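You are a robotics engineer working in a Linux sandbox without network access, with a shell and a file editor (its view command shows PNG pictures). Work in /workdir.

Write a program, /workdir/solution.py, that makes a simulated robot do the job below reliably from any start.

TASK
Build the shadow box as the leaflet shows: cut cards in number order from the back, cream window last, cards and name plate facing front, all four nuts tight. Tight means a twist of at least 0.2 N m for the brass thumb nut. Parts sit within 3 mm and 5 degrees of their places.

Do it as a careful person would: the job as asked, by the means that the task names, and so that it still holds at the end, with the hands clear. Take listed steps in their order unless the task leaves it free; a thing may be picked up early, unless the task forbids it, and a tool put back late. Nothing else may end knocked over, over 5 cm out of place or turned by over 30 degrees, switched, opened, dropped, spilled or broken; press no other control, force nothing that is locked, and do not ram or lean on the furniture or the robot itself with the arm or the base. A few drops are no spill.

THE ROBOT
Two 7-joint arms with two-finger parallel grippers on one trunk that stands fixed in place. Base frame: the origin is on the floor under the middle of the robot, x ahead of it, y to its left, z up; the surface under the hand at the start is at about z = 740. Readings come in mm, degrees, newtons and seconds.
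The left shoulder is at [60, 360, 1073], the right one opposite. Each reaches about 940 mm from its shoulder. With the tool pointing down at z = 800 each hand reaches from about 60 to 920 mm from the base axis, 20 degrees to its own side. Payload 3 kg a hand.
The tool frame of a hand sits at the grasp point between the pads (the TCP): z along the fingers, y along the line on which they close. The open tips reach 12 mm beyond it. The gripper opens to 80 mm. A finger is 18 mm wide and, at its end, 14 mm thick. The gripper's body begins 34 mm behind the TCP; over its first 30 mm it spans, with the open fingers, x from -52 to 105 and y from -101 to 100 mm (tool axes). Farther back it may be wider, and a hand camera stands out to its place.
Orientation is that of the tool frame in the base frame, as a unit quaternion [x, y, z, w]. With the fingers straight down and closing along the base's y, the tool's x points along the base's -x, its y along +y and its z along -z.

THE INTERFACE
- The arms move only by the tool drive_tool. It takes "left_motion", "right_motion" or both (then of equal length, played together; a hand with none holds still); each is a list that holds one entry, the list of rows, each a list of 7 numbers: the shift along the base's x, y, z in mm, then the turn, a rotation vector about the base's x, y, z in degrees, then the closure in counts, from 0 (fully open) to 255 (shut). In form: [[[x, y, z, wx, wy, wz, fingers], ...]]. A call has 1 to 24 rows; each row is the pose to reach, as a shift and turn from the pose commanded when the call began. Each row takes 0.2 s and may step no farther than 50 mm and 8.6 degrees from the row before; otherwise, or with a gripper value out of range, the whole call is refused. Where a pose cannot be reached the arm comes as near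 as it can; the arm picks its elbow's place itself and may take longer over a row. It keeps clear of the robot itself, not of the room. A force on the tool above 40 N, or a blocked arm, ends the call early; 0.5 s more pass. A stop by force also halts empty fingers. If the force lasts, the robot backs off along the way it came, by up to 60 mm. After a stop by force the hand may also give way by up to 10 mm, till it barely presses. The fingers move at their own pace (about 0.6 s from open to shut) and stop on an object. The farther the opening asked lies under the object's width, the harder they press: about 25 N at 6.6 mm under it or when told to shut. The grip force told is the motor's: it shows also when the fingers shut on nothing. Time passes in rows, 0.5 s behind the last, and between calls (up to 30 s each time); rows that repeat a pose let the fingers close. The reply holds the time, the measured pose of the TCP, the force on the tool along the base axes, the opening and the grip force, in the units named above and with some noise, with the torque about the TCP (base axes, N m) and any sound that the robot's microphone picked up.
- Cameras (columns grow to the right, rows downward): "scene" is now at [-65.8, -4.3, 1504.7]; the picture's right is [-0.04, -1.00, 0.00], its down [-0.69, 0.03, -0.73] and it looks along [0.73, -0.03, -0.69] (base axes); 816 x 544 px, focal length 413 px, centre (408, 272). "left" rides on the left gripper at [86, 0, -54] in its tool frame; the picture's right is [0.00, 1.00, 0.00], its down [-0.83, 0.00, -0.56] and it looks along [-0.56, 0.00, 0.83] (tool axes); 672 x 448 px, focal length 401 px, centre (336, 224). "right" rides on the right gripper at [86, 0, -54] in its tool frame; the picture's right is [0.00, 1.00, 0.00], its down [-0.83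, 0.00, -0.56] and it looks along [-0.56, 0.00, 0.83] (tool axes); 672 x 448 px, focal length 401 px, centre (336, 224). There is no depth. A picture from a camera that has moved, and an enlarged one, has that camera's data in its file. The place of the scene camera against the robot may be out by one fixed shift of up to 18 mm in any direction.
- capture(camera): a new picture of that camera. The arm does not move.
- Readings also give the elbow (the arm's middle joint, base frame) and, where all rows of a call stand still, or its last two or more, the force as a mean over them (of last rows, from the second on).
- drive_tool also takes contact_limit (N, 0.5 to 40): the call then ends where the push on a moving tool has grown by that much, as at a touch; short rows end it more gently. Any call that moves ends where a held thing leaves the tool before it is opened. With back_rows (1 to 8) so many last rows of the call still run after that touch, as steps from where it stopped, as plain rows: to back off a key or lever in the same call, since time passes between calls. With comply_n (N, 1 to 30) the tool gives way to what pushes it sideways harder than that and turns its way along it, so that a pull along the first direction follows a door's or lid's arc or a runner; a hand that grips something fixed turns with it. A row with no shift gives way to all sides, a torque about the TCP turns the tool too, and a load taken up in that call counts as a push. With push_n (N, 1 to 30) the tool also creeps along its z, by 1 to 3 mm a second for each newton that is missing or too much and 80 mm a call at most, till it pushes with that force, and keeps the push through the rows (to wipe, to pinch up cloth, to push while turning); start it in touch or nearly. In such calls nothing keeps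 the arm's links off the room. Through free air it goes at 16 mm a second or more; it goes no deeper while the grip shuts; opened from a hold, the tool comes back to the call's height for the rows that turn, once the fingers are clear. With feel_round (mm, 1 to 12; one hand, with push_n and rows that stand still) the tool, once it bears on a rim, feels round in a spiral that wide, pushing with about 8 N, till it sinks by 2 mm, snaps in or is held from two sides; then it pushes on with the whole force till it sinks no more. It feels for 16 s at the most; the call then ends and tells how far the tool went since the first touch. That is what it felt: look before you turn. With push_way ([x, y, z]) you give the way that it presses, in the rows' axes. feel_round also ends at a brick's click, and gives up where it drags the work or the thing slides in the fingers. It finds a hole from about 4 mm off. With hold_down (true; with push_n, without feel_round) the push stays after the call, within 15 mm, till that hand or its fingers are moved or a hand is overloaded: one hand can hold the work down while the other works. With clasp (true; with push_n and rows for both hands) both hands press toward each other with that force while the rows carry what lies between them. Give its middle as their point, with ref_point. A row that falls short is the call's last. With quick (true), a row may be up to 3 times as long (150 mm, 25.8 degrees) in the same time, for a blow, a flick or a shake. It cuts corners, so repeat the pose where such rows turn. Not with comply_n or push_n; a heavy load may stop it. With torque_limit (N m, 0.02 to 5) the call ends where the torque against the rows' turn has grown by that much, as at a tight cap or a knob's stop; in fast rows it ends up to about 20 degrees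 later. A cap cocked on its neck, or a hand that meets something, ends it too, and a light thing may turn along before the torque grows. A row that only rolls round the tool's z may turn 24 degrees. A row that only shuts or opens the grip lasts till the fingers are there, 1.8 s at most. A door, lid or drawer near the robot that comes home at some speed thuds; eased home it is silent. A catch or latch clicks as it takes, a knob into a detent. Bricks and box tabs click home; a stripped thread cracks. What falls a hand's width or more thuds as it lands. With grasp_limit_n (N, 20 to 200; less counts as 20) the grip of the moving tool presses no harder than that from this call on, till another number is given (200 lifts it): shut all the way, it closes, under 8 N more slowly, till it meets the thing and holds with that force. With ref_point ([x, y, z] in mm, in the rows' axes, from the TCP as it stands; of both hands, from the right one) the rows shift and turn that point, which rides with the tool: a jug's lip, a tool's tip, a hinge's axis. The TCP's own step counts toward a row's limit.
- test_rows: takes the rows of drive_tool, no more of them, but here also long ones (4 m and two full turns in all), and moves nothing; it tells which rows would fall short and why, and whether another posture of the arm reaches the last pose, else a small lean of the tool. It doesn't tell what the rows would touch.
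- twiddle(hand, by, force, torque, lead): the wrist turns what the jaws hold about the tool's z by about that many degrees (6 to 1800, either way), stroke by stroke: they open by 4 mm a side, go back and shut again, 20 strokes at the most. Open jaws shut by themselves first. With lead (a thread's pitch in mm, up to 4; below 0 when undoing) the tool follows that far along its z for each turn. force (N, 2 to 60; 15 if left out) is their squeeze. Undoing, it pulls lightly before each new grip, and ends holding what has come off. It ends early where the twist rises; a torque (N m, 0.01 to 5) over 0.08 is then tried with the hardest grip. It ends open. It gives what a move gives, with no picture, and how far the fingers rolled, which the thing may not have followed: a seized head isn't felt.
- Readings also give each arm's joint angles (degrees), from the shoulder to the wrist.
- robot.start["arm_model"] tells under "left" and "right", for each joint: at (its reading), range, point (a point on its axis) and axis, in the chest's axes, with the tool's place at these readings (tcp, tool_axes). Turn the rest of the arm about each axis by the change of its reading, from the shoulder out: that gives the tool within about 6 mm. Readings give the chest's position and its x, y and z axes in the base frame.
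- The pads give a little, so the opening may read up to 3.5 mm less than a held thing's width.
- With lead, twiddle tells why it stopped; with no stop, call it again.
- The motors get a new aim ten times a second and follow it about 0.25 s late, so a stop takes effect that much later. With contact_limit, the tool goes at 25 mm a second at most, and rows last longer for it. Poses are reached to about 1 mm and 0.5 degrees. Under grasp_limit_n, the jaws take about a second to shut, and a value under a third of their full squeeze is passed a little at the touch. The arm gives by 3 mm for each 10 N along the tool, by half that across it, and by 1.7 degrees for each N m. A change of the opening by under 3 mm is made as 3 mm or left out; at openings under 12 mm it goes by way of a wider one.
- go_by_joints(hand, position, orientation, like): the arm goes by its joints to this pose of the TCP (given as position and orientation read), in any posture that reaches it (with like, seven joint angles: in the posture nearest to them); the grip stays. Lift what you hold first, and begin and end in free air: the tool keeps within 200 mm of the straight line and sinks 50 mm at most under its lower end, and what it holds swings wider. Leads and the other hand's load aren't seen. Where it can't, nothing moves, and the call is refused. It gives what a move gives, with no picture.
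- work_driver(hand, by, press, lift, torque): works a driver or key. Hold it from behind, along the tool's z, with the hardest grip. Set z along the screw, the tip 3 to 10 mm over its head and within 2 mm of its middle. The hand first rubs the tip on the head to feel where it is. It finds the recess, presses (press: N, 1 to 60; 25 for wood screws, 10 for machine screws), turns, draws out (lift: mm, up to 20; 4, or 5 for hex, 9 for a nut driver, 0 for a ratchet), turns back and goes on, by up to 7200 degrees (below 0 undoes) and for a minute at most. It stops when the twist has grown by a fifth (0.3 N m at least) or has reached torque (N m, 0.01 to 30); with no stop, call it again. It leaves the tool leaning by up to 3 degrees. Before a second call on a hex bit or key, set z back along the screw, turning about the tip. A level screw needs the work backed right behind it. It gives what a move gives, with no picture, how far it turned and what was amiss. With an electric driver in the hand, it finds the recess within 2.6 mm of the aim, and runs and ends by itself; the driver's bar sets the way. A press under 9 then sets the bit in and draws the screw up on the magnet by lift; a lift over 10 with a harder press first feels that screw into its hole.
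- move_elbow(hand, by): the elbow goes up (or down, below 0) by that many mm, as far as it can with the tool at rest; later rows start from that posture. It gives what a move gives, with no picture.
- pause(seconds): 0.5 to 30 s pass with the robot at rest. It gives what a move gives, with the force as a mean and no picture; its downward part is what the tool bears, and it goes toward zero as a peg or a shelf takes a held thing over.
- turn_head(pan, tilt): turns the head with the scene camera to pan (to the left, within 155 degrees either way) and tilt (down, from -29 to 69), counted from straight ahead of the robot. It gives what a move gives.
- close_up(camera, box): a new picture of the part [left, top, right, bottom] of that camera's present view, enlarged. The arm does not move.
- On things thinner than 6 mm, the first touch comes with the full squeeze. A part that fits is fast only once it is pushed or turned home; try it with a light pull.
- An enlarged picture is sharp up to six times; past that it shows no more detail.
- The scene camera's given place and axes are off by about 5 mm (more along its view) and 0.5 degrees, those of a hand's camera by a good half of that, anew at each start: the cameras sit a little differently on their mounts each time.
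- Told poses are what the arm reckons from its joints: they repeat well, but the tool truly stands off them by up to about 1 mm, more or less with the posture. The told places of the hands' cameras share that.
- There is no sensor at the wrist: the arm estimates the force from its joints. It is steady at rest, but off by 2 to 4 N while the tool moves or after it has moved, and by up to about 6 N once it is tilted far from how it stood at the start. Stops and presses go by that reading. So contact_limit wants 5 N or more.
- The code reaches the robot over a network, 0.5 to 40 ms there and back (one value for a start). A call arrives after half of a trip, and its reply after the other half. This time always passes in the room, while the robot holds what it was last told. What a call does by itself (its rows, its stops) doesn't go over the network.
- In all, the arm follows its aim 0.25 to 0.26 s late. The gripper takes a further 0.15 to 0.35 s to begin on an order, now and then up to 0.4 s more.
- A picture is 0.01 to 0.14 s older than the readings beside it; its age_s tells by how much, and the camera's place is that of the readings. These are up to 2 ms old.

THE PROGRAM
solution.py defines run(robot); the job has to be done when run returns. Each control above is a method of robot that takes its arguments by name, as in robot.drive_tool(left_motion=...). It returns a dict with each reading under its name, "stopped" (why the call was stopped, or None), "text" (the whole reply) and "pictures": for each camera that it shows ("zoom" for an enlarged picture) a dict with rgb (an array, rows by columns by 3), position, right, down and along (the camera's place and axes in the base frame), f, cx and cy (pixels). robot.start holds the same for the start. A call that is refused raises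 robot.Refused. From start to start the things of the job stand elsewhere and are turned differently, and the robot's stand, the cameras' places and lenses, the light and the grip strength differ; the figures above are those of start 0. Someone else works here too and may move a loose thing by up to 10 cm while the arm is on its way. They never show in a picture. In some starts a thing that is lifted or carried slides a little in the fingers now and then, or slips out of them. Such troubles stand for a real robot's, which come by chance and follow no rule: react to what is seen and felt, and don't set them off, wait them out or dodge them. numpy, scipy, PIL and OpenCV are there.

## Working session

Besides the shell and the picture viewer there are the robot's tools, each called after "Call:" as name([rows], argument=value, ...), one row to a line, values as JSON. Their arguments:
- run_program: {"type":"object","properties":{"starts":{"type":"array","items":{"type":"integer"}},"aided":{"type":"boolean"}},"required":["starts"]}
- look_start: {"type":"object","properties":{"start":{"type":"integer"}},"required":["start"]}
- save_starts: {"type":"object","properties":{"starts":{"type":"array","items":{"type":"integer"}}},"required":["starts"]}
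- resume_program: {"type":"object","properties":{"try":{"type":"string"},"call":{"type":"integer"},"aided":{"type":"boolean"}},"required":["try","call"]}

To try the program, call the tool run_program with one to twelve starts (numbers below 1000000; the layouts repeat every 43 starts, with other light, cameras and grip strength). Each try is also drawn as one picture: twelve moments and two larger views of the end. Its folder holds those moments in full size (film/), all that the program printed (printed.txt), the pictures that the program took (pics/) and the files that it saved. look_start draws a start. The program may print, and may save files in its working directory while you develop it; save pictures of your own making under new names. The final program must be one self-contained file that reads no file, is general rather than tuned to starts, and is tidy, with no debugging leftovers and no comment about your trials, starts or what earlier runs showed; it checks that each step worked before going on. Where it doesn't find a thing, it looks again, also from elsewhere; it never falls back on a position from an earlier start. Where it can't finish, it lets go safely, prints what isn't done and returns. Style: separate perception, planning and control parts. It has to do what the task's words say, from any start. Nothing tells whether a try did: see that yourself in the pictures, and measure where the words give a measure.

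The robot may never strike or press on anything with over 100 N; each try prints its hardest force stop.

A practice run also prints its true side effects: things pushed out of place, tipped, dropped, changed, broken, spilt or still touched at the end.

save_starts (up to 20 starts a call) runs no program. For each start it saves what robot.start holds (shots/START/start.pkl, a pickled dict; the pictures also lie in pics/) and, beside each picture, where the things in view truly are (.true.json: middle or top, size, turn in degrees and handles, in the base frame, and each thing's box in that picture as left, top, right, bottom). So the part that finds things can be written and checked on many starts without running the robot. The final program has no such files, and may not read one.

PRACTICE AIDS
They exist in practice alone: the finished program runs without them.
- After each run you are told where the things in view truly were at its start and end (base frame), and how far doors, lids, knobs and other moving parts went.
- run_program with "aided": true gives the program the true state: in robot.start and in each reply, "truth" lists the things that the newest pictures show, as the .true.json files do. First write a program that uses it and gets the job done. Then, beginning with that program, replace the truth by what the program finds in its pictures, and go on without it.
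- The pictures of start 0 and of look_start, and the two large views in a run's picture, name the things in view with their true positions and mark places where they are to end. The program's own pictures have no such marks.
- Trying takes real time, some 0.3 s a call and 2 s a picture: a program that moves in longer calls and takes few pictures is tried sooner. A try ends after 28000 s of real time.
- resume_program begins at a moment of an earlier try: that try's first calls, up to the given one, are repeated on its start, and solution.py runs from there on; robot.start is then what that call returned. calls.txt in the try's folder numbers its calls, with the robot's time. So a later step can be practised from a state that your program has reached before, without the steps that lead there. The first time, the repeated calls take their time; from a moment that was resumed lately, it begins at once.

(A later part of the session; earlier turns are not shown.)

```bash
cd /workdir && cat src/70_control.py; cat src/30_fitting.py
```

```text
# ======================================================================================
# Control: moving the arms and the fingers
# ======================================================================================

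ROW_LIMIT = 24
FAST, SLOW = 42.0, 15.0
ROLL_STEP = 23.0
LOW_ELBOW, HIGH_ELBOW = 40.0, 280.0
REST_POSTURE = [-10.0, -31.0, -14.0, 160.0, -9.0, 51.0, -17.0]
FULL_OPENING = 80.0
SHUT = 255


class Setback(Exception):
    """Something went wrong that a new attempt may mend."""


class Hand(Body):
    """An arm's newest readings, and the pose (`aim`) and closure it was last told."""

    def __init__(self, name, start):
        super().__init__(Shape(), np.eye(4))
        self.name = name
        self.outward = 1.0 if name == "left" else -1.0
        self.shoulder = start["chest position"] + np.dot(start["arm_model"][name]["point"][0],
                                                         start["chest axes"])
        self.roll_range = start["arm_model"][name]["range"][-1]
        self.closure = 0
        self.read(start)
        self.aim = self.pose

    def read(self, reply):
        if f"{self.name}_position" not in reply:
            return
        self.pose = twist(*reply[f"{self.name}_position"])
        self.pose[:3, :3] = Rotation.from_quat(reply[f"{self.name}_orientation"]).as_matrix()
        self.opening = reply[f"{self.name}_gripper_width"]
        self.squeeze = reply[f"{self.name}_gripper_force"]
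        self.force = np.array(reply[f"{self.name}_ft_force"])
        self.elbow = np.array(reply[f"{self.name}_elbow"])
        self.joints = np.array(reply[f"{self.name}_joint angles"])
        self.roll = self.joints[-1]

    def blocks(self):
        """Boxes round the gripper and the forearm."""
        shape = gripper_shape(self.opening)
        way = apply(self.pose, (0, 0, -WRIST_BACK)) - self.elbow
        forearm = twist(*self.elbow)
        forearm[:3, :3] = Rotation.align_vectors([way], [(1, 0, 0)])[0].as_matrix()
        shape.include(Shape().solid((0, norm(way)), (-75, 75), (-75, 75)), inv(self.pose) @ forearm)
        return [(self.pose @ frame, bounds) for frame, bounds in shape.blocks]


class Arms:
    def __init__(self, robot):
        self.robot = robot
        self.hands = self.left, self.right = [Hand(name, robot.start) for name in ("left", "right")]

    def call(self, control, **arguments):
        try:
            reply = getattr(self.robot, control)(**arguments)
        except self.robot.Refused as refusal:
            raise Setback(f"{control} was refused: {refusal}") from refusal
        for hand in self.hands:
            hand.read(reply)
        return reply

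    def follow(self, paths, lag=5.0, **options):
        """Drives hands along equally long lists of poses; gives why it stopped, or None.

        A hand may end `lag` mm off its aim.
        """
        for first in range(0, max(map(len, paths.values())), ROW_LIMIT):
            motions = {}
            for hand, path in paths.items():
                rows = [[*map(float, pose[:3, 3] - hand.aim[:3, 3]),
                         *map(float, untwist(pose @ inv(hand.aim))[3:]), hand.closure]
                        for pose in path[first:first + ROW_LIMIT]]
                motions[f"{hand.name}_motion"] = [rows]
            stopped = self.call("drive_tool", **motions, **options)["stopped"]
            for hand, path in paths.items():
                hand.aim = path[:first + ROW_LIMIT][-1]
                distance, angle = gap(hand.aim, hand.pose)
                if distance > lag or angle > lag / 2:
                    stopped = stopped or f"the {hand.name} hand fell short"
            if stopped:
                for hand in paths:
                    hand.aim = hand.pose
                return stopped
        return None

    def move(self, hand, *poses, step=FAST, **options):
        """A move through free air, by way of the given poses."""
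        path, start = [], hand.aim
        for pose in poses:
            if max(gap(start, pose)) > 0.01:
                path += between(start, pose, step) + [pose]
            start = pose
        stopped = self.follow({hand: path or [start]}, **options)
        if stopped:
            raise Setback(stopped)

    def move_both(self, poses, step=FAST, **options):
        count = max(len(between(hand.aim, pose, step)) for hand, pose in poses.items())
        stopped = self.follow({hand: between(hand.aim, pose, count=count) + [pose]
                               for hand, pose in poses.items()}, **options)
        if stopped:
            raise Setback(stopped)

    def travel(self, hand, height, *poses):
        """Up to `height`, across to above the first pose, and on through the poses."""
        self.move(hand, raised(hand.aim, height), raised(poses[0], height), *poses)
        hand.aim = between(hand.aim, hand.pose, count=2)[0]

    def feel(self, hand, poses, force):
        """A slow move down that ends at a lasting touch; gives the height that is left."""
        path = [pose for a, b in zip([hand.aim] + poses, poses) for pose in between(a, b, 5.0)]
        free, height = hand.force[2], np.inf
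        while path and self.follow({hand: path}, contact_limit=force):
            if hand.force[2] - free > 0.6 * force or hand.pose[2, 3] > height - 1:
                break
            height = hand.pose[2, 3]
            path = [pose for pose in path if pose[2, 3] < height - 0.5]
        return hand.pose[2, 3] - poses[-1][2, 3]

    def feel_round(self, hand):
        """Presses down lightly in a small spiral, so that a part that has caught slips on."""
        still = [[[0, 0, 0, 0, 0, 0, hand.closure]] * 2]
        self.call("drive_tool", **{f"{hand.name}_motion": still}, push_n=10, push_way=[0, 0, -1],
                  feel_round=2)
        hand.aim = hand.pose

    def set_elbow(self, hand, height):
        """Swings the elbow toward that height over the wrist."""
        rise = apply(hand.pose, (0, 0, -WRIST_BACK))[2] + height - hand.elbow[2]
        if abs(rise) > 20:
            self.call("move_elbow", hand=hand.name, by=float(rise))
            hand.aim = hand.pose

    def unwind(self, hand):
        """Brings a parked arm whose joints have drifted back to its posture of rest."""
        if np.abs(hand.joints - REST_POSTURE).max() < 35:
            return
        try:
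            self.call("go_by_joints", hand=hand.name, position=hand.aim[:3, 3].tolist(),
                      orientation=Rotation.from_matrix(hand.aim[:3, :3]).as_quat().tolist(),
                      like=REST_POSTURE)
        except Setback:
            self.set_elbow(hand, HIGH_ELBOW)
        hand.aim = hand.pose

    def roll(self, hand, angle, closures=None):
        """Turns the hand clockwise about its own axis, with the closures in turn, row by row."""
        count = max(1, math.ceil(abs(angle) / ROLL_STEP))
        closures = itertools.cycle(closures or [hand.closure])
        rows = [[0, 0, 0, *map(float, hand.aim[:3, 2] * angle * (i + 1) / count), next(closures)]
                for i in range(count)]
        stopped = self.call("drive_tool", **{f"{hand.name}_motion": [rows]})["stopped"]
        hand.aim = hand.pose if stopped else hand.aim @ twist(yaw=angle)

    def cinch(self, hand, opening):
        """A long stroke in which the turning fingers keep shutting on a nut.

        At each touch they press harder than in a steady grip, and so turn it a little further.
        """
        self.roll(hand, hand.roll_range[0] + 25 - hand.roll)
        self.set_opening(hand, opening)
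        self.roll(hand, 12 * ROLL_STEP, [SHUT, hand.closure])
        self.grip({hand: opening})

    def twiddle(self, hand, angle, opening):
        """Runs a nut down and leaves the fingers open; gives the turn made and why it stopped."""
        reply = self.call("twiddle", hand=hand.name, by=min(angle, 1800), lead=THREAD_PITCH,
                          torque=SEATED_TWIST)
        hand.aim = hand.pose
        self.set_opening(hand, opening)
        return abs(reply["fingers rolled"]), reply["stopped"]

    def set_opening(self, hand, opening):
        """The fingers go to this opening during the next move."""
        hand.closure = int(round(SHUT * (1 - opening / FULL_OPENING)))

    def grip(self, openings):
        """Opens or shuts the fingers, and waits until they are at rest."""
        for hand, opening in openings.items():
            self.set_opening(hand, opening)
        before = None
        for _ in range(4):
            self.follow({hand: [hand.aim] for hand in openings})
            now = np.array([hand.opening for hand in openings])
            if before is not None and np.abs(now - before).max() < 0.5:
                return
            before = now


# ======================================================================================
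# Perception, part 1: fitting the edges of known shapes to pictures
# ======================================================================================

ORIENTATIONS = 12
EDGE_THRESHOLD = 2.5


class View:
    """A picture, the told pose of its camera and the corrections to that pose."""

    def __init__(self, picture, mount, sway, blocks):
        self.image = picture["rgb"].astype(np.float32)
        self.focal = float(picture["f"])
        self.centre = np.array([picture["cx"], picture["cy"]], float) - 0.5
        axes = np.column_stack([picture["right"], picture["down"], picture["along"]])
        self.told = np.eye(4)
        self.told[:3, :3] = Rotation.from_matrix(axes).as_matrix()
        self.told[:3, 3] = picture["position"]
        self.mount = mount
        self.sway = Body(None, np.eye(4), sway)
        self.blocks = blocks

    @property
    def pose(self):
        return self.told @ self.sway.pose @ self.mount.pose

    def pixels(self, local):
        return self.focal * local[..., :2] / np.maximum(local[..., 2:], 1.0) + self.centre

    def project(self, points):
        return self.pixels(apply(inv(self.pose), points))

    def contains(self, pixels, margin=0.0):
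        size = np.array(self.image.shape[1::-1]) - 1.0
        return np.all((pixels >= margin) & (pixels <= size - margin), axis=-1)

    def sample(self, pixels):
        """Colours at a 2-d array of pixel positions."""
        pixels = np.ascontiguousarray(pixels, np.float32)
        return cv2.remap(self.image, pixels, None, cv2.INTER_LINEAR,
                         borderMode=cv2.BORDER_REPLICATE)

    def first_hits(self, points, bodies):
        """At what share of the way to each point a block of the robot or of the bodies is met."""
        eye = self.pose[:3, 3]
        first = np.full(len(points), np.inf)
        for frame, bounds in self.blocks + [b for body in bodies for b in body.blocks()]:
            back = inv(frame)
            start = apply(back, eye)
            way = apply(back, points) - start
            way[np.abs(way) < 1e-9] = 1e-9
            low, high = (bounds[0] + 0.2 - start) / way, (bounds[1] - 0.2 - start) / way
            enter = np.minimum(low, high).max(axis=1)
            leave = np.maximum(low, high).min(axis=1)
            first = np.where((enter < np.minimum(leave, first)) & (enter > 0.0), enter, first)
        return first

    def depths(self, bodies):
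        """For each pixel, the depth of the nearest block of the robot or of the bodies."""
        rows, columns = np.indices(self.image.shape[:2])[:, 1::3, 1::3]
        rays = np.dstack([(np.dstack([columns, rows]) - self.centre) / self.focal,
                          np.ones(rows.shape)])
        depths = self.first_hits(apply(self.pose, rays.reshape(-1, 3)), bodies)
        return cv2.resize(depths.reshape(rows.shape), self.image.shape[1::-1],
                          interpolation=cv2.INTER_NEAREST)

    def edge_maps(self):
        """For each orientation, how much every pixel looks like an edge (0 to 1)."""
        smooth = cv2.GaussianBlur(self.image, (0, 0), 0.7)
        dx = cv2.Sobel(smooth, cv2.CV_32F, 1, 0) / 8
        dy = cv2.Sobel(smooth, cv2.CV_32F, 0, 1) / 8
        xx, xy, yy = (dx * dx).sum(2), (dx * dy).sum(2), (dy * dy).sum(2)
        maps = []
        for angle in np.arange(ORIENTATIONS) * math.pi / ORIENTATIONS:
            cos, sin = math.cos(angle), math.sin(angle)
            across = np.maximum(cos * cos * xx + 2 * cos * sin * xy + sin * sin * yy, 0)
            along = np.maximum(xx + yy - across, 0)
            strength = np.maximum(np.sqrt(across) - 2 * np.sqrt(along) - 1, 0)
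            maps.append(strength / (strength + 5))
        return maps


class Outline:
    """The visible edge samples of one body in one view, and the picture's edges near them."""

    def __init__(self, view, body, scene):
        self.view, self.body = view, body
        shape, relative = body.shape, inv(view.pose) @ body.pose
        rays = shape.points - inv(relative)[:3, 3]
        sideways = unit(np.cross(shape.tangents, rays))
        points = shape.points + shape.bulges[:, None] * sideways
        local = apply(relative, points)
        keep = (local[:, 2] > 20) & view.contains(view.pixels(local), 4)
        keep &= np.einsum("ijk,ik->ij", shape.faces, rays).prod(axis=1) <= 0
        others = [body] + [other for other in scene if other is not body]
        keep[keep] = view.first_hits(apply(body.pose, points[keep]), others) >= 1
        self.points = points[keep]
        self.normals = unit((sideways[keep] @ relative[:3, :3].T)[:, :2])
        self.pixels = view.pixels(local[keep])
        self.scale = view.focal / np.median(local[keep, 2]) if keep.any() else 1.0
        self.targets = self.pixels
        self.found = np.zeros(len(self.points), bool)

    def search(self, reach):
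        """Looks across each sample for the nearest clear edge within `reach` mm."""
        if not len(self.points):
            return self
        self.reach = float(np.clip(reach * self.scale, 2.0, 40.0))
        half = math.ceil(self.reach) + 2
        offsets = np.arange(-half, half + 0.01, 0.5)
        tangents = self.normals[:, ::-1] * (1, -1)
        line = self.pixels[:, None] + offsets[None, :, None] * self.normals[:, None]
        profile = np.mean([self.view.sample(line + step * tangents[:, None])
                           for step in (-2, -1, 0, 1, 2)], axis=0)
        slope = norm(gaussian_filter1d(profile, 1.4, axis=1, order=1), axis=2) * 2
        left, mid, right = slope[:, :-2], slope[:, 1:-1], slope[:, 2:]
        peak = (mid > left) & (mid >= right) & (mid > EDGE_THRESHOLD)
        peak &= np.abs(offsets[1:-1]) <= self.reach
        nearness = np.exp(-0.5 * (offsets[1:-1] / (0.6 * self.reach)) ** 2)
        best = np.argmax(peak * np.sqrt(np.minimum(mid, 20)) * nearness, axis=1)
        pick = np.arange(len(best)), best
        bend = np.minimum(left[pick] - 2 * mid[pick] + right[pick], -1e-6)
        place = offsets[1:-1][best] + np.clip(0.25 * (left[pick] - right[pick]) / bend, -0.5, 0.5)
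        self.targets = self.pixels + place[:, None] * self.normals
        self.found = peak[pick]
        return self

    def linearise(self):
        """Pixel misfits, and their change with twists of the body and of the camera."""
        relative = inv(self.view.pose) @ self.body.pose
        local = apply(relative, self.points)
        misfit = ((self.view.pixels(local) - self.targets) * self.normals).sum(1)
        depth = local[:, 2:]
        lean = (self.normals * local[:, :2]).sum(1, keepdims=True) / depth
        slope = np.c_[self.normals, -lean] * self.view.focal / depth
        own = slope @ relative[:3, :3]
        by_body = np.c_[own, np.radians(np.cross(self.points, own))]
        by_camera = -np.c_[slope, np.radians(np.cross(local, slope))]
        return misfit, by_body, by_camera

    def matched(self):
        """Which samples have an edge of the picture within half a millimetre."""
        if not len(self.points):
            return self.found
        return self.found & (np.abs(self.linearise()[0]) < max(0.9, 0.5 * self.scale))


def solve_step(outlines, unknowns):
    """One robust Gauss-Newton step on the poses of the unknowns."""
    slot = {id(unknown): 6 * i for i, unknown in enumerate(unknowns)}
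    stiffness = np.concatenate([1 / np.maximum(u.slack, 1e-3) ** 2 for u in unknowns])
    strain = np.concatenate([untwist(inv(u.expected) @ u.pose) for u in unknowns])
    normal, pull = np.diag(stiffness), -stiffness * strain
    for outline in outlines:
        if not outline.found.any():
            continue
        misfit, by_body, by_camera = outline.linearise()
        cutoff = max(1.2, 0.8 * outline.reach)
        weight = outline.found * np.maximum(1 - (misfit / cutoff) ** 2, 0) ** 2
        weight /= (0.3 + 0.25 * cutoff) ** 2
        rows = np.zeros((len(misfit), len(pull)))
        for unknown, part in ((outline.body, by_body), (outline.view.mount, by_camera),
                              (outline.view.sway, by_camera)):
            if id(unknown) in slot:
                rows[:, slot[id(unknown)]:slot[id(unknown)] + 6] = part
        normal += rows.T @ (rows * weight[:, None])
        pull -= rows.T @ (weight * misfit)
    for unknown, step in zip(unknowns, np.linalg.solve(normal, pull).reshape(-1, 6)):
        unknown.pose = unknown.pose @ twist(*step)


def fit(views, bodies, scene=(), also=(), reaches=(2.5, 1.5, 0.9, 0.6, 0.5), known=()):
    """Refines the bodies' poses (and the unknowns in `also`) until their edges fit the views.

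    `known` holds further pairs of a view and a body whose pose is certain. Gives for each body
    the share of its visible samples that lie on edges of the pictures.
    """
    scene = list(bodies) + [body for body in scene if body not in bodies]
    unknowns = list(bodies) + list(also)
    for reach in reaches:
        outlines = [Outline(view, body, scene).search(reach) for view in views for body in bodies]
        outlines += [Outline(view, body, ()).search(reach) for view, body in known]
        for _ in range(3):
            solve_step(outlines, unknowns)
    return [matched_share([o for o in outlines if o.body is body]) for body in bodies]


def matched_share(outlines):
    matched = np.concatenate([outline.matched() for outline in outlines])
    return matched.sum() / max(len(matched), 20)


def orientation_bins(normals):
    angles = np.arctan2(normals[..., 1], normals[..., 0])
    return np.round(angles / np.pi * ORIENTATIONS).astype(int) % ORIENTATIONS


def widened(edge_maps, pixels):
    """Edge maps that also reward a miss of so many pixels."""
    size = (2 * int(pixels) + 1,) * 2
    return np.array([cv2.blur(cv2.dilate(layer, np.ones(size)), size) for layer in edge_maps])


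def snap(views, body, spans, step, scene=(), taken=()):
    """Moves a body to the best pose on a grid of twists, `step` mm apart at its rim.

    Places near the points in `taken` are ruled out.
    """
    radius = norm(body.shape.points, axis=1).max()
    steps = [step] * 3 + [math.degrees(step / radius)] * 3
    ranges = [np.arange(-math.ceil(span / size), math.ceil(span / size) + 1) * size
              for span, size in zip(spans, steps)]
    grid = np.array(list(itertools.product(*ranges)))
    turns = Rotation.from_rotvec(grid[:, 3:], degrees=True).as_matrix()
    score = -0.02 * norm(grid / np.maximum(spans, 1e-6), axis=1) ** 2
    for point in taken:
        score -= 10 * (norm(apply(body.pose, grid[:, :3]) - point, axis=1) < radius)
    for view in views:
        outline = Outline(view, body, scene)
        if len(outline.points) < 10:
            continue
        chosen = np.linspace(0, len(outline.points) - 1, min(250, len(outline.points))).astype(int)
        bins = orientation_bins(outline.normals[chosen])
        maps = widened(view.edge_maps, 0.4 * step * outline.scale)
        relative = inv(view.pose) @ body.pose
        for first in range(0, len(grid), 4000):
            part = slice(first, first + 4000)
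            moved = outline.points[chosen] @ turns[part].transpose(0, 2, 1) + grid[part, None, :3]
            pixels = np.round(view.pixels(apply(relative, moved))).astype(int)
            columns = np.clip(pixels[..., 0], 0, maps.shape[2] - 1)
            rows = np.clip(pixels[..., 1], 0, maps.shape[1] - 1)
            score[part] += maps[bins, rows, columns].sum(1) / 250
    body.pose = body.pose @ twist(*grid[np.argmax(score)])
```

```bash
cd /workdir && cat src/40_finding.py; cat harness.py; cat full.py; cat e14.py; cat e7.py
```

```text
# ======================================================================================
# Perception, part 2: finding the kit on the cutting mat
# ======================================================================================

MAT, DARK_WOOD, LIGHT_WOOD, IVORY = (70, 102, 88), (102, 71, 52), (160, 117, 73), (170, 165, 150)
MAP_CELL = 4.0
MAP_XS, MAP_YS = np.arange(200, 1150, MAP_CELL), np.arange(-900, 700, MAP_CELL)

# How a fixture looks from above: colour, weight, and the patch's extent in x and y.
FOOTPRINTS = {
    "tray": [(LIGHT_WOOD, 2.0, (-192, -80), (-110, 105)), (MAT, 1.0, (-222, -202), (-150, 105)),
             (LIGHT_WOOD, 0.5, (-80, 80), (-105, 105)), (LIGHT_WOOD, -0.5, (-180, 0), (115, 130)),
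             (MAT, 0.5, (-190, -140), (-175, -155))],
    "base": [(DARK_WOOD, 2.0, (-96, 80), (-103, 103)), (DARK_WOOD, -2.4, (-116, 100), (-123, 123)),
             (DARK_WOOD, 1.8, (-100, 84), (-107, 107))],
    "rack": [(LIGHT_WOOD, 1.0, (-150, -118), (-135, 92)), (MAT, 1.0, (-178, -158), (-135, 92)),
             (MAT, -1.5, (-118, 130), (-135, 92)), (MAT, 0.5, (-150, -70), (100, 125)),
             (MAT, 0.3, (-150, -110), (-160, -142)), (LIGHT_WOOD, 0.3, (-118, -70), (-135, -85))],
}


def likeness(colours, reference, shading=0.3):
    """How alike colours are (0 to 1); brightness counts less than hue."""
    ratio = np.log((np.asarray(colours, float) + 8) / (np.asarray(reference, float) + 8))
    brightness = ratio.mean(axis=-1)
    hue = norm(ratio - brightness[..., None], axis=-1)
    return np.exp(-0.5 * ((brightness / shading) ** 2 + (hue / 0.16) ** 2))


def mat_balance(colours):
    """The gains that give the mat, which is the green among these colours, its own colour."""
    green = colours[colours[..., 1] > 1.15 * colours[..., 0]]
    return MAT / np.median(green, axis=0) if len(green) else np.ones(3)


class TableMap:
    """The table as seen from above, with colours balanced on the green mat."""

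    def __init__(self, view):
        xs, ys = np.meshgrid(MAP_XS, MAP_YS, indexing="ij")
        pixels = view.project(np.dstack([xs, ys, np.full(xs.shape, TABLE_Z + 20)]))
        colours = view.sample(pixels)
        self.free = view.contains(pixels)
        self.balance = mat_balance(colours[self.free])
        self.colours = colours * self.balance

    @staticmethod
    def cells(pose, xs, ys, origin):
        corners = apply(pose, [(x, y, 0) for x, y in zip(np.repeat(xs, 2), ys + ys[::-1])])
        return np.round((corners[:, 1::-1] - origin) / MAP_CELL).astype(np.int32)

    def find(self, name, yaws):
        """The pose at which a fixture's footprint fits best; its area is then struck out."""
        patches, half = FOOTPRINTS[name], 70
        layers = {colour: (likeness(self.colours, colour) * self.free).astype(np.float32)
                  for colour, *_ in patches}
        best, pose = -np.inf, None
        for yaw in yaws:
            score = 0.0
            for colour, weight, xs, ys in patches:
                kernel = np.zeros((2 * half + 1,) * 2, np.float32)
                cv2.fillConvexPoly(kernel, self.cells(twist(yaw=yaw), xs, ys, -half * MAP_CELL), 1)
                score += weight * cv2.filter2D(layers[colour], -1, kernel / kernel.sum(),
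                                               borderType=cv2.BORDER_CONSTANT)
            row, column = np.unravel_index(np.argmax(score), score.shape)
            if score[row, column] > best:
                best = score[row, column]
                pose = twist(MAP_XS[row], MAP_YS[column], TABLE_Z, yaw=yaw)
        taken = np.zeros(self.free.shape, np.uint8)
        cv2.fillConvexPoly(taken, self.cells(pose, *patches[0][2:], (MAP_YS[0], MAP_XS[0])), 1)
        self.free &= taken == 0
        return pose


def colour_map(view, colour, shading):
    """How much each pixel looks like a colour (0 to 1)."""
    return np.minimum(likeness(view.image * mat_balance(view.image), colour, shading) / 0.75, 1)


def breed(merit, places, turns, spreads):
    """The pose with most merit, bred from the given ones by ever smaller random changes."""
    random = np.random.default_rng(0)
    for spread in spreads:
        parents = np.repeat(np.argsort(-merit(places, turns, spread))[:200], 25)
        noise = random.normal(0, spread, (2, len(parents), 3))
        noise[:, ::25] = 0
        places = places[parents] + noise[0]
        turns = turns[parents] * Rotation.from_rotvec(noise[1], degrees=True)
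    return twist(*places[0], *turns[0].as_rotvec(degrees=True))


def find_wall(views, colour, spot, scene, half_size):
    """The middle of a standing slab near a spot, with the colour in it but not before its faces."""
    cell, size, corner = 5.0, (76, 76, 40), np.array([spot[0] - 190, spot[1] - 190, TABLE_Z])
    cells = corner + cell * np.indices(size).reshape(3, -1).T
    votes, witnesses = 0.0, 0
    for view in views:
        pixels = view.project(cells)
        seen = view.contains(pixels) & (view.first_hits(cells, scene) >= 1)
        columns, rows = np.round(pixels.T).astype(int) * seen
        votes += seen * (colour_map(view, colour, 0.6)[rows, columns] - 0.8)
        witnesses += seen
    votes -= 0.4 * np.maximum(3 - witnesses, 0)
    votes[cells[:, 2] == TABLE_Z] = votes.min()
    inside = np.array(list(itertools.product(
        *[np.linspace(-half, half, max(2, round(half / 9))) for half in half_size])))
    points = np.vstack([inside * (0.95, 0.6, 0.9), inside * (0.95, 2.2, 0.9)])

    def merit(places, turns, _):
        index = (places[:, None] + points @ turns.inv().as_matrix() - corner) / cell
        met = map_coordinates(votes.reshape(size), np.moveaxis(index, -1, 0), order=1,
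                              mode="nearest")
        return met @ np.repeat([1.0, -0.5], len(inside))

    random = np.random.default_rng(0)
    places = random.choice(cells[votes >= np.quantile(votes, 0.97)], 20000)
    angles = random.uniform(-1, 1, places.shape) * (180, 15, 15)
    return breed(merit, places, Rotation.from_euler("zyx", angles, degrees=True),
                 np.geomspace(10, 1, 10))


class CardFinder:
    """Finds a card by the edges near its colour that no other thing accounts for."""

    PIVOT = np.array([0.0, 0.0, 70.0])

    def __init__(self, views, shape, colour, scene):
        self.points, self.tangents = shape.points[::7] - self.PIVOT, shape.tangents[::7]
        self.layers = []
        for view in views:
            weight = 0.2 + cv2.dilate(cv2.blur(colour_map(view, colour, 0.45), (2, 2)),
                                      np.ones((5, 5)))
            for body in scene:
                outline = Outline(view, body, scene)
                along = outline.normals[:, ::-1] * (1, -1) * outline.scale * body.shape.spacing / 2
                dashes = np.stack([outline.pixels - along, outline.pixels + along], axis=1)
                cv2.polylines(weight, dashes.round().astype(np.int32), False, 0.05, 5)
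            self.layers.append((view, view.edge_maps * weight, view.depths(scene)))

    def merit(self, places, turns, spread):
        """For each pose, how much of the card's outline lies within `spread` mm of such edges."""
        points, tangents = [v @ turns.inv().as_matrix() for v in (self.points, self.tangents)]
        points, total = points + places[:, None], 0.0
        for view, maps, depths in self.layers:
            local = apply(inv(view.pose), points)
            pixels = view.pixels(local)
            along = view.project(points + tangents) - pixels
            bins = orientation_bins(along[..., ::-1] * (1, -1))
            seen = view.contains(pixels)
            columns, rows = np.moveaxis(np.round(pixels).astype(int), -1, 0) * seen
            seen &= local[..., 2] < depths[rows, columns] + 2
            maps = widened(maps, 0.65 * spread * view.focal / np.median(norm(local[:, 0], axis=1)))
            total += (seen * (maps[bins, rows, columns] - 0.1)).sum(axis=1)
        return total

    def find(self, spot, base):
        """The best pose that stands near a spot or in the box's grooves, and its merit."""
        random, count = np.random.default_rng(0), 60000
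        levels = [MAT_TOP, RACK_SLOTS[0][2, 3], RACK_TOP - 6] + 3 * [RACK_TOP]
        feet = np.c_[spot[:2] + random.uniform(-70, 70, (count, 2)),
                     TABLE_Z + random.choice(levels, count)]
        angles = np.c_[random.normal(0, 1, count), random.uniform(-42, 42, count),
                       random.normal(0, 4, count)]
        in_box = list(itertools.product(GROOVES, [0], np.arange(BASE_TOP, ROD_TOP, 2)))
        feet[:len(in_box)], angles[:len(in_box)] = apply(base, in_box), (0, 0, heading(base))
        turns = Rotation.from_euler("xyz", angles, degrees=True)
        pose = breed(self.merit, feet + turns.apply(self.PIVOT), turns, np.geomspace(4, 0.4, 14))
        merit, = self.merit(pose[None, :3, 3], Rotation.from_matrix(pose[None, :3, :3]), 1.0)
        return pose @ twist(*-self.PIVOT), merit


def identify_cards(views, rack, balance):
    """For each card, the number of the rack's slot that holds it, told by tab and colour."""
    view = views[0]
    tabs = {tab for _, tab, _ in CARDS}
    evidence = np.zeros((len(CARDS), len(RACK_SLOTS)))
    for slot, seat in enumerate(RACK_SLOTS):
        crests = {tab: Body(crest_shape(tab), rack.pose @ seat,
                            (0.3, 0.5, 0.2, 0.1, 1.5, 0.2)) for tab in tabs}
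        shares = {tab: fit(views, [crest], reaches=(2.5, 1.2, 0.6))[0]
                  for tab, crest in crests.items()}
        bar = np.array([[(-0.75, y, CARD_SHOULDER - 3) for y in range(-70, 71, 4)]])
        pixels = view.project(apply(crests[max(shares, key=shares.get)].pose, bar))
        colour = np.median(view.sample(pixels)[0], axis=0) * balance
        for card, (_, tab, paint) in enumerate(CARDS):
            evidence[card, slot] = 3 * shares[tab] + likeness(colour, paint) ** 0.25
    return linear_sum_assignment(evidence, maximize=True)[1]


# ---- development harness ----
import pickle, time, os, sys, json, traceback
np.set_printoptions(suppress=True, linewidth=200, precision=2)
def support(views, body, scene=(), tolerance=0.5):
    """The share of a body's visible samples on edges of the pictures, as it stands."""
    outlines = [Outline(view, body, scene).search(2 * tolerance) for view in views]
    return matched_share(outlines)


class Proxy:
    def __init__(s, robot, count=0):
        s.r=robot; s.start=robot.start; s.Refused=robot.Refused; s.count=count; s.last=robot.start; s.verbose=False
    drop=None
    def dropping(s,k):
        """practice only: lets go of the held thing after s.drop[1] mm of carrying"""
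        hand,left,width=s.drop; key=hand+'_motion'
        if key not in k or k[key][0][0][6]!=255: return None
        rows=[list(x) for x in k[key][0]]; at=np.zeros(3)
        for i,row in enumerate(rows):
            left-=norm(row[:3]-at); at=np.array(row[:3])
            if left<=0: break
        else: s.drop=hand,left,width; return None
        s.drop=None; rows=rows[:i+3]
        for row in rows[max(0,i-1):]: row[6]=max(0,int(255*(1-(width+9)/80)))
        s.r.drive_tool(**{key:[rows]}); r=s.r.drive_tool(**{key:[[[0,0,0,0,0,0,255]]]}); s.count+=1
        r=dict(r); r['stopped']='the held thing left the tool (practice)'; return r
    def __getattr__(s, name):
        def call(**k):
            r=s.dropping(k) if name=='drive_tool' and s.drop else None
            if r is None: r=getattr(s.r,name)(**k)
            s.count+=1
            if 'left_position' in r: s.last=r
            for h in ('left','right'):
                q=r.get(h+'_joint angles')
                if q and name in('drive_tool','move_elbow') and (h+'_motion' in k or k.get('hand')==h) and (name=='move_elbow' or q[6]>110 or q[6]<-200 or q[5]<12 or abs(q[4])>150): log('POSTURE',name,h,q,r[h+'_elbow'],r[h+'_position'])
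            if r.get('stopped'): log('STOPPED',name,r['stopped'][:110],r.get('left_position'),r.get('right_position'))
            extra=[l for l in r['text'].split('\n') if not any(w in l for w in ('_position','orientation','_ft_','moment','gripper','chest','head pan','mean force','joint','elbow','time:'))]
            if name not in('capture','close_up') and (extra and (s.verbose or any(w in r['text'].lower() for w in ('sound','thud','reach','click','crack')) or name!='drive_tool')): log(name,extra)
            return r
        return call
P=None; VIEWS=[0]
def log(*a): print(f"[{P.count} t={P.last['time']:.0f}]" if P else '',*a,flush=True)
def draw(view,bodies,scene=(),k=1.0):
    im=cv2.resize(view.image.astype(np.uint8)[:,:,::-1].copy(),None,fx=k,fy=k,interpolation=cv2.INTER_CUBIC)
    for b in bodies:
        o=Outline(view,b,list(bodies)+list(scene)).search(1.0)
        for p,m in zip(o.pixels,o.matched()):
            cv2.circle(im,tuple((((p+.5)*k-.5)*16).astype(int)),14,(0,255,0) if m else (0,0,255),-1,cv2.LINE_AA,4)
    return im
def wrap_all():
    os.makedirs('v',exist_ok=True); os.makedirs('o',exist_ok=True)
    _v=Cameras._view
    def view(self,picture,camera):
        v=_v(self,picture,camera); v.tag=f'{P.count:04d}_{camera}'
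        pickle.dump(dict(picture={k:(x if k!='rgb' else cv2.imencode('.png',x)[1]) for k,x in picture.items()},camera=camera,blocks=v.blocks,state=state(B)),open(f'v/{v.tag}.pkl','wb'))
        return v
    Cameras._view=view
    _t=Bench.track
    def track(self,fixture,views,*a):
        before=fixture.pose; t=time.time(); r=_t(self,fixture,views,*a)
        log('track',fixture.name,a,[v.tag for v in views],round(r,2),untwist(fixture.pose)[[0,1,5]],'moved',untwist(inv(before)@fixture.pose)[[0,1,5]],f'{time.time()-t:.1f}s')
        if r<0.7:
            b,o=self.assembly(fixture)
            for v in views: cv2.imwrite(f'o/{v.tag}_t.jpg',draw(v,[b],o))
        return r
    Bench.track=track
    _m=Bench.measure
    def measure(self,things,views,*a,**k):
        self.predict(); before=[t.pose for t in things]; r=_m(self,things,views,*a,**k)
        log('measure',[v.tag for v in views],'sway',*[untwist(v.sway.pose)[:3] for v in views[:2]])
        for t,b,x in zip(things,before,r): print('      ',t.name,round(x,2),untwist(inv(b)@t.pose))
        for v in views: cv2.imwrite(f'o/{v.tag}_m.jpg',draw(v,things,self.things))
        return r
    Bench.measure=measure
    _c=Bench.calibrate
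    def calibrate(self,a,b,c):
        t=time.time(); r=_c(self,a,b,c); print('      pads',[round(support([v],x),2) for v,x in c],'sways',*[untwist(v.sway.pose)[:3] for v in b]); log('calibrate',r,f'{time.time()-t:.1f}s')
        for c,m in B.cameras.mounts.items(): print('      ',c,untwist(m.pose))
        for f in self.fixtures: print('      ',f.name,untwist(f.pose))
        print('      ',[c.name.split()[0] for c in sorted(self.cards,key=lambda c:c.seat[0,3])])
        return r
    Bench.calibrate=calibrate
    def logged(cls,name,show):
        f=getattr(cls,name)
        def g(self,*a,**k):
            r=f(self,*a,**k); log(name,show(self,r,*a,**k)); return r
        setattr(cls,name,g)
    logged(Arms,'feel',lambda s,r,h,p,f:f'limit {f} left {r:.1f} force {h.force} at {h.pose[:3,3]}')
    logged(Bench,'_adopt',lambda s,r,n,v,body,h,play,best:f'{n.name} {getattr(h,"name","table")} {untwist(body.pose)} support {support(v,body,s.others(n)):.2f} best {best:.2f} -> {r:.2f}')
    logged(Arms,'feel_round',lambda s,r,h:f'force {h.force} at {h.pose[:3,3]}')
    logged(Arms,'twiddle',lambda s,r,h,*a:f'{a} {r} force {h.force} at {h.pose[:3,3]} roll {h.roll}')
    logged(Arms,'cinch',lambda s,r,h,*a:f'at {h.pose[:3,3]} roll {h.roll}')
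    _g=Arms.grip
    def grip(self,o):
        _g(self,o)
        if min(o.values())==0: log('grip',[(h.opening,P.last[h.name+'_gripper_force']) for h in o])
    Arms.grip=grip
    _p=Builder.persist
    def persist(self,action,*a):
        name=action.__name__+''.join(f'{self.steps.index(x)}' for x in a); log('=====',name,*[x.part.name for x in a])
        _p(self,action,*a); mark(name)
    Builder.persist=persist
    _b=Builder.back_off
    def back_off(self):
        log('SETBACK',sys.exc_info()[1]); 
        if B.cameras.wide is not None: B.cameras._capture('scene')
        _b(self)
    Builder.back_off=back_off
Step.__eq__=object.__eq__
def state(b):
    return dict(stores={t.name:t.store[1] for t in b.bench.things},lost={t.name:t.lost for t in b.bench.things},shand=[s.hand.name for s in b.steps],
        things={t.name:(getattr(t.holder,'name','table'),t.seat,t.play,t.relative) for t in b.bench.things},mounts={c:m.pose for c,m in b.cameras.mounts.items()},
        hands={h.name:(h.aim,h.closure,h.pose,h.opening) for h in b.arms.hands},count=P.count,on_hand={h.name:p for h,p in b.cameras.on_hand.items()},
        wide=None if b.cameras.wide is None else (b.cameras.wide.told,b.cameras.wide.focal,b.cameras.wide.centre),
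        extra={k:v for k,v in vars(b).items() if k not in('arms','cameras','bench','steps') and isinstance(v,(int,float,bool,np.ndarray,type(None)))})
def restore(b,s):
    names={t.name:t for t in b.bench.things}; names.update({h.name:h for h in b.arms.hands}); names['table']=TABLE
    for h in b.arms.hands: h.aim,h.closure,h.pose,h.opening=s['hands'][h.name]
    for t in b.bench.things: h,seat,play,*rel=s['things'][t.name]; t.put(names[h],seat,play); t.relative=(rel+[seat])[0]; t.predict()
    for c,m in b.cameras.mounts.items(): m.pose=s['mounts'][c]
    b.cameras.on_hand.update({names[h]:p for h,p in s.get('on_hand',{}).items()})
    if s['wide']:
        w=View(dict(rgb=np.zeros((544,816,3)),f=1,cx=0,cy=0,right=[1,0,0],down=[0,1,0],along=[0,0,1],position=[0,0,0]),b.cameras.mounts['scene'],None,[])
        w.told,w.focal,w.centre=s['wide']; b.cameras.wide=w
    vars(b).update(s['extra'])
    for f in b.bench.fixtures: f.play=ON_TABLE
    if 'stores' in s:
        for t in b.bench.things: t.store=t.store[0],s['stores'][t.name],t.store[2]; t.lost=s['lost'][t.name]
        for st,h in zip(b.steps,s['shand']): st.hand=names[h]
def mark(name):
    pickle.dump(state(B),open(f'mark_{name}.pkl','wb')); log('MARK',name)
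def begin(robot,resume=None):
    global P,B
    P=Proxy(robot); B=Builder(P); wrap_all()
    if resume:
        s=pickle.load(open('/workdir/runs/'+resume,'rb')); P.count=s['count']; restore(B,s)
    return B
def truth(*words):
    r=P.capture(camera='scene')
    for t in r.get('truth',[]):
        if any(w in t['name'] for w in words): print('   truth',t['name'],t['centre'],t['yaw'],t['tilt'],t.get('foot_top_z'))

def plan_drops(shares):
    """shares: {step number: share of the carry after which the part is let go}"""
    _l=Builder.lift
    def lift(self,step,grasp):
        i=self.steps.index(step)
        if i in shares:
            level,_,gate=step.pick_poses(step.part.pose,grasp); end=step.place_poses(self.bench.base.pose,grasp)[1]
            total=gap(level,gate)[0]+gap(gate,end)[0]; d=max(30,shares.pop(i)*total)
            P.drop=step.hand.name,d,step.width; log('will drop',step.part.name,'after',round(d),'of',round(total))
        return _l(self,step,grasp)
    Builder.lift=lift
def seeded(robot): return np.random.default_rng(int(abs(robot.start['right_position'][0]*1000+robot.start['pictures']['scene']['f']*7777))%100000)
QUICK=False
def run(robot):
    b=begin(robot)
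    try: b.build(); log('BUILT')
    except Setback as s:
        log('GAVE UP',s); P.capture(camera='scene')
        try: b.give_up()
        except Exception: traceback.print_exc(file=sys.stdout)
    except Exception: traceback.print_exc(file=sys.stdout)
def trial(b,step,errs):
    arms=b.arms; hand=arms.left; part=step.part; out=[]
    for dx,dy,dz in errs:
        b.aim(step); rel=untwist(inv(part.seat)@part.relative)
        path=step.way_in(shifted(step.target(b.bench),dx,dy,dz))
        arms.move(hand,path[0]@inv(part.relative),step=SLOW); part.predict()
        miss=(apply(path[0],step.leads)-apply(part.pose,step.leads)).mean(axis=0)
        path=[shifted(pose,*np.round(miss[:2]))@inv(part.relative) for pose in path]
        left=arms.feel(hand,path[:-1],7); f=hand.force.copy()
        left2=arms.feel(hand,[shifted(path[-2],z=-25)],10) if left<2 else None
        out.append(f'{part.name} err {dx,dy,dz} inhand {rel} left {left:.1f} {left2} force {f} {hand.force} base {b.bench.base.pose[:2,3]}')
        arms.follow({hand:between(hand.aim,shifted(hand.aim,z=22 if left>2 else 55),10)})
    return out
def run(robot):
    b=begin(robot,'058_start35/mark_hover.pkl'); out=[]
    b.arms.call('pause',seconds=0.5)
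    errs=[(0,0,0),(0,1,0),(0,-1,0),(0,-2,0),(0,2,0),(1.5,0,0),(-1.5,0,0),(0,1,1.5),(0,-1.5,-1.5)]
    try:
        b.persist(b.install,b.steps[4])
        s=b.steps[7]
        def fetch(): b.lift(s,b.reach_for(s))
        b.persist(fetch); out+=trial(b,s,errs); b.persist(b.install,s)
    except Exception: traceback.print_exc(file=sys.stdout)
    print(*out,sep='\n')
def quick_screw(self,step):
    self.arms.twiddle(step.hand,150,step.opening); step.tolerance=7.0
    step.part.predict(); step.seat=shifted(step.seat,z=5.3)
Builder.screw_down=quick_screw
ATTEMPTS=3
def run(robot):
    b=begin(robot); rng=seeded(robot)
    order=[0,1,14,15]
    plan_drops({i:rng.uniform(0.15,0.95) for i in order})
    out=[]; whole=True
    try:
        b.persist(b.survey); b.persist(b.bring_base)
        for i in order:
            step=b.steps[i]
            def fetch(step):
                if step.part.lost: b.search(step)
                if step.part.holder is not step.hand: b.lift(step,b.reach_for(step))
                b.aim(step); b.put_back(step)
            try:
                b.persist(b.install if whole or i<2 else fetch,step); out.append(f'{i} ok')
            except Setback as s:
                out.append(f'{i} FAILED {s}'); whole=False; mark(f'fail{i}'); b.back_off(); b.put_back(step); b.park(*b.arms.hands); P.capture(camera='scene')
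            P.drop=None
    except Exception: traceback.print_exc(file=sys.stdout)
    print(*out,sep='\n')
```

```bash
cd /workdir && ls runs | tail -12; ls runs/063_start342737 | head -50; sed -n 405,470p runs/063_start342737/calls.txt | cut -c1-150; tail -40 runs/063_start342737/printed.txt | cut -c1-200
```

```text
058_start3
058_start35
059_start35
060_start35
061_start35
062_start35
063_start203511
063_start207899
063_start253175
063_start266005
063_start342737
063_start838933
calls.txt
film
film.png
mark_bring_base.pkl
mark_install0.pkl
mark_install1.pkl
mark_install10.pkl
mark_install11.pkl
mark_install12.pkl
mark_install13.pkl
mark_install14.pkl
mark_install15.pkl
mark_install2.pkl
mark_install3.pkl
mark_install4.pkl
mark_install5.pkl
mark_install6.pkl
mark_install7.pkl
mark_install8.pkl
mark_install9.pkl
mark_survey.pkl
o
pics
printed.txt
solution.py
v
405 777.1 s drive_tool
406 780.0 s drive_tool
407 783.5 s drive_tool
408 784.2 s drive_tool
409 785.0 s drive_tool
410 788.2 s drive_tool
411 791.7 s drive_tool
412 792.4 s drive_tool
413 793.2 s drive_tool
414 794.9 s drive_tool
415 794.9 s close_up
416 796.4 s drive_tool
417 797.1 s drive_tool
418 798.6 s drive_tool
419 798.7 s close_up
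420 798.7 s capture
421 803.2 s drive_tool
422 803.2 s close_up
423 803.3 s capture
424 805.5 s drive_tool
425 807.0 s drive_tool
426 808.1 s drive_tool
427 808.9 s drive_tool
428 809.6 s drive_tool
429 811.5 s drive_tool
430 813.0 s drive_tool
431 813.0 s capture
432 813.8 s drive_tool
433 814.7 s drive_tool
434 815.4 s drive_tool
435 816.2 s drive_tool
436 819.5 s drive_tool
437 819.5 s close_up
438 822.3 s drive_tool
439 822.4 s capture
440 825.3 s drive_tool
441 825.4 s capture
442 828.5 s drive_tool
443 828.5 s capture
444 831.7 s drive_tool
445 831.7 s capture
446 837.1 s drive_tool
447 844.8 s drive_tool
448 850.2 s drive_tool
449 850.9 s drive_tool
450 850.9 s close_up
451 851.0 s capture
452 854.2 s drive_tool
453 855.3 s drive_tool
454 856.0 s drive_tool
455 856.8 s drive_tool
456 858.7 s drive_tool
457 860.2 s drive_tool
458 862.4 s drive_tool
459 862.4 s close_up
460 862.5 s capture
461 864.4 s drive_tool
462 865.4 s drive_tool
463 866.3 s drive_tool
464 867.0 s drive_tool
465 867.8 s drive_tool
466 931.8 s twiddle
467 932.8 s drive_tool
468 993.1 s twiddle
469 994.1 s drive_tool
470 1023.1 s twiddle
[483 t=1071] feel limit 8 left 0.3 force [-1.3 -0.4  1.3] at [ 549.2 -176.3  891. ]
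[485 t=1073] grip [(24.8, 33.9)]
[486 t=1102] twiddle ['fingers rolled: 400.0', 'strokes: 4']
[486 t=1102] twiddle (400, 38) (400.0, None) force [ 0.  -0.4 -2.9] at [ 549.5 -176.   891.1] roll -25.6
[489 t=1104] track base (12, 5) ['0489_scene'] 0.89 [486.85 -88.85  -0.28] moved [-1.16  0.02 -0.03] 0.8s
Trying again: the nut 2 does not get tight.
[489 t=1104] SETBACK the nut 2 does not get tight
[495 t=1108] track base () ['0494_scene', '0495_right'] 0.75 [487.14 -89.17  -0.33] moved [ 0.29 -0.31 -0.04] 1.0s
[495 t=1108] measure ['0494_scene', '0495_right'] sway [0.1  0.13 0.08] [ 0.27 -0.11  0.16]
       nut 2 0.84 [ 0.65  0.23 -0.2   0.01  0.08  0.01]
       base 0.94 [ 0.23 -0.05  0.    0.    0.    0.01]
[497 t=1113] feel limit 8 left 0.4 force [-2.   1.9  1.4] at [ 549.3 -176.6  890.9]
[499 t=1115] grip [(24.8, 34.2)]
[500 t=1143] twiddle ['fingers rolled: 400.0', 'strokes: 4']
[500 t=1143] twiddle (400, 38) (400.0, None) force [-1.4  0.  -2. ] at [ 548.9 -176.9  891.1] roll -11.9
[503 t=1145] track base (12, 5) ['0503_scene'] 0.88 [487.23 -88.92  -0.43] moved [ 0.47  0.4  -0.12] 0.7s
Trying again: the nut 2 does not get tight.
[503 t=1145] SETBACK the nut 2 does not get tight
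[509 t=1149] track base () ['0508_scene', '0509_right'] 0.79 [487.22 -89.58  -0.48] moved [-0.   -0.66 -0.05] 0.9s
[509 t=1149] measure ['0508_scene', '0509_right'] sway [0.09 0.09 0.08] [-0.01  0.06  0.16]
       nut 2 0.82 [-0.05 -0.12  0.22  0.01 -0.01  0.01]
       base 0.92 [0.02 0.25 0.   0.   0.   0.02]
[511 t=1154] feel limit 8 left 0.4 force [-2.1  0.1  0. ] at [ 548.1 -176.7  891.1]
[513 t=1156] grip [(24.6, 33.6)]
[514 t=1184] twiddle ['fingers rolled: 400.0', 'strokes: 4']
[514 t=1184] twiddle (400, 38) (400.0, None) force [-1.4  0.3  0.1] at [ 547.1 -176.4  891. ] roll -11.6
[517 t=1186] track base (12, 5) ['0517_scene'] 0.85 [487.08 -89.16  -0.87] moved [ 0.33  0.17 -0.41] 0.7s
Trying again: the nut 2 does not get tight.
[517 t=1186] SETBACK the nut 2 does not get tight
[523 t=1190] track base () ['0522_scene', '0523_right'] 0.77 [487.11 -89.32  -0.95] moved [ 0.03 -0.16 -0.09] 0.9s
[523 t=1190] measure ['0522_scene', '0523_right'] sway [0.18 0.05 0.11] [-0.08 -0.15 -0.04]
       nut 2 0.81 [-0.3   0.74 -0.02 -0.09  0.01  0.01]
       base 0.94 [-0.38 -0.31  0.    0.    0.    0.04]
[525 t=1194] feel limit 8 left 0.2 force [-1.4 -0.3  1.5] at [ 547.6 -177.4  890.9]
[527 t=1196] grip [(24.7, 34.0)]
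[528 t=1225] twiddle ['fingers rolled: 400.0', 'strokes: 4']
[528 t=1225] twiddle (400, 38) (400.0, None) force [ 0.2  1.9 -1.9] at [ 547.3 -177.6  891.2] roll -11.5
[531 t=1227] track base (12, 5) ['0531_scene'] 0.85 [487.14 -89.12  -0.85] moved [0.51 0.82 0.07] 0.6s
[531 t=1227] GAVE UP the nut 2 does not get tight
[532 t=1227] SETBACK the nut 2 does not get tight
```

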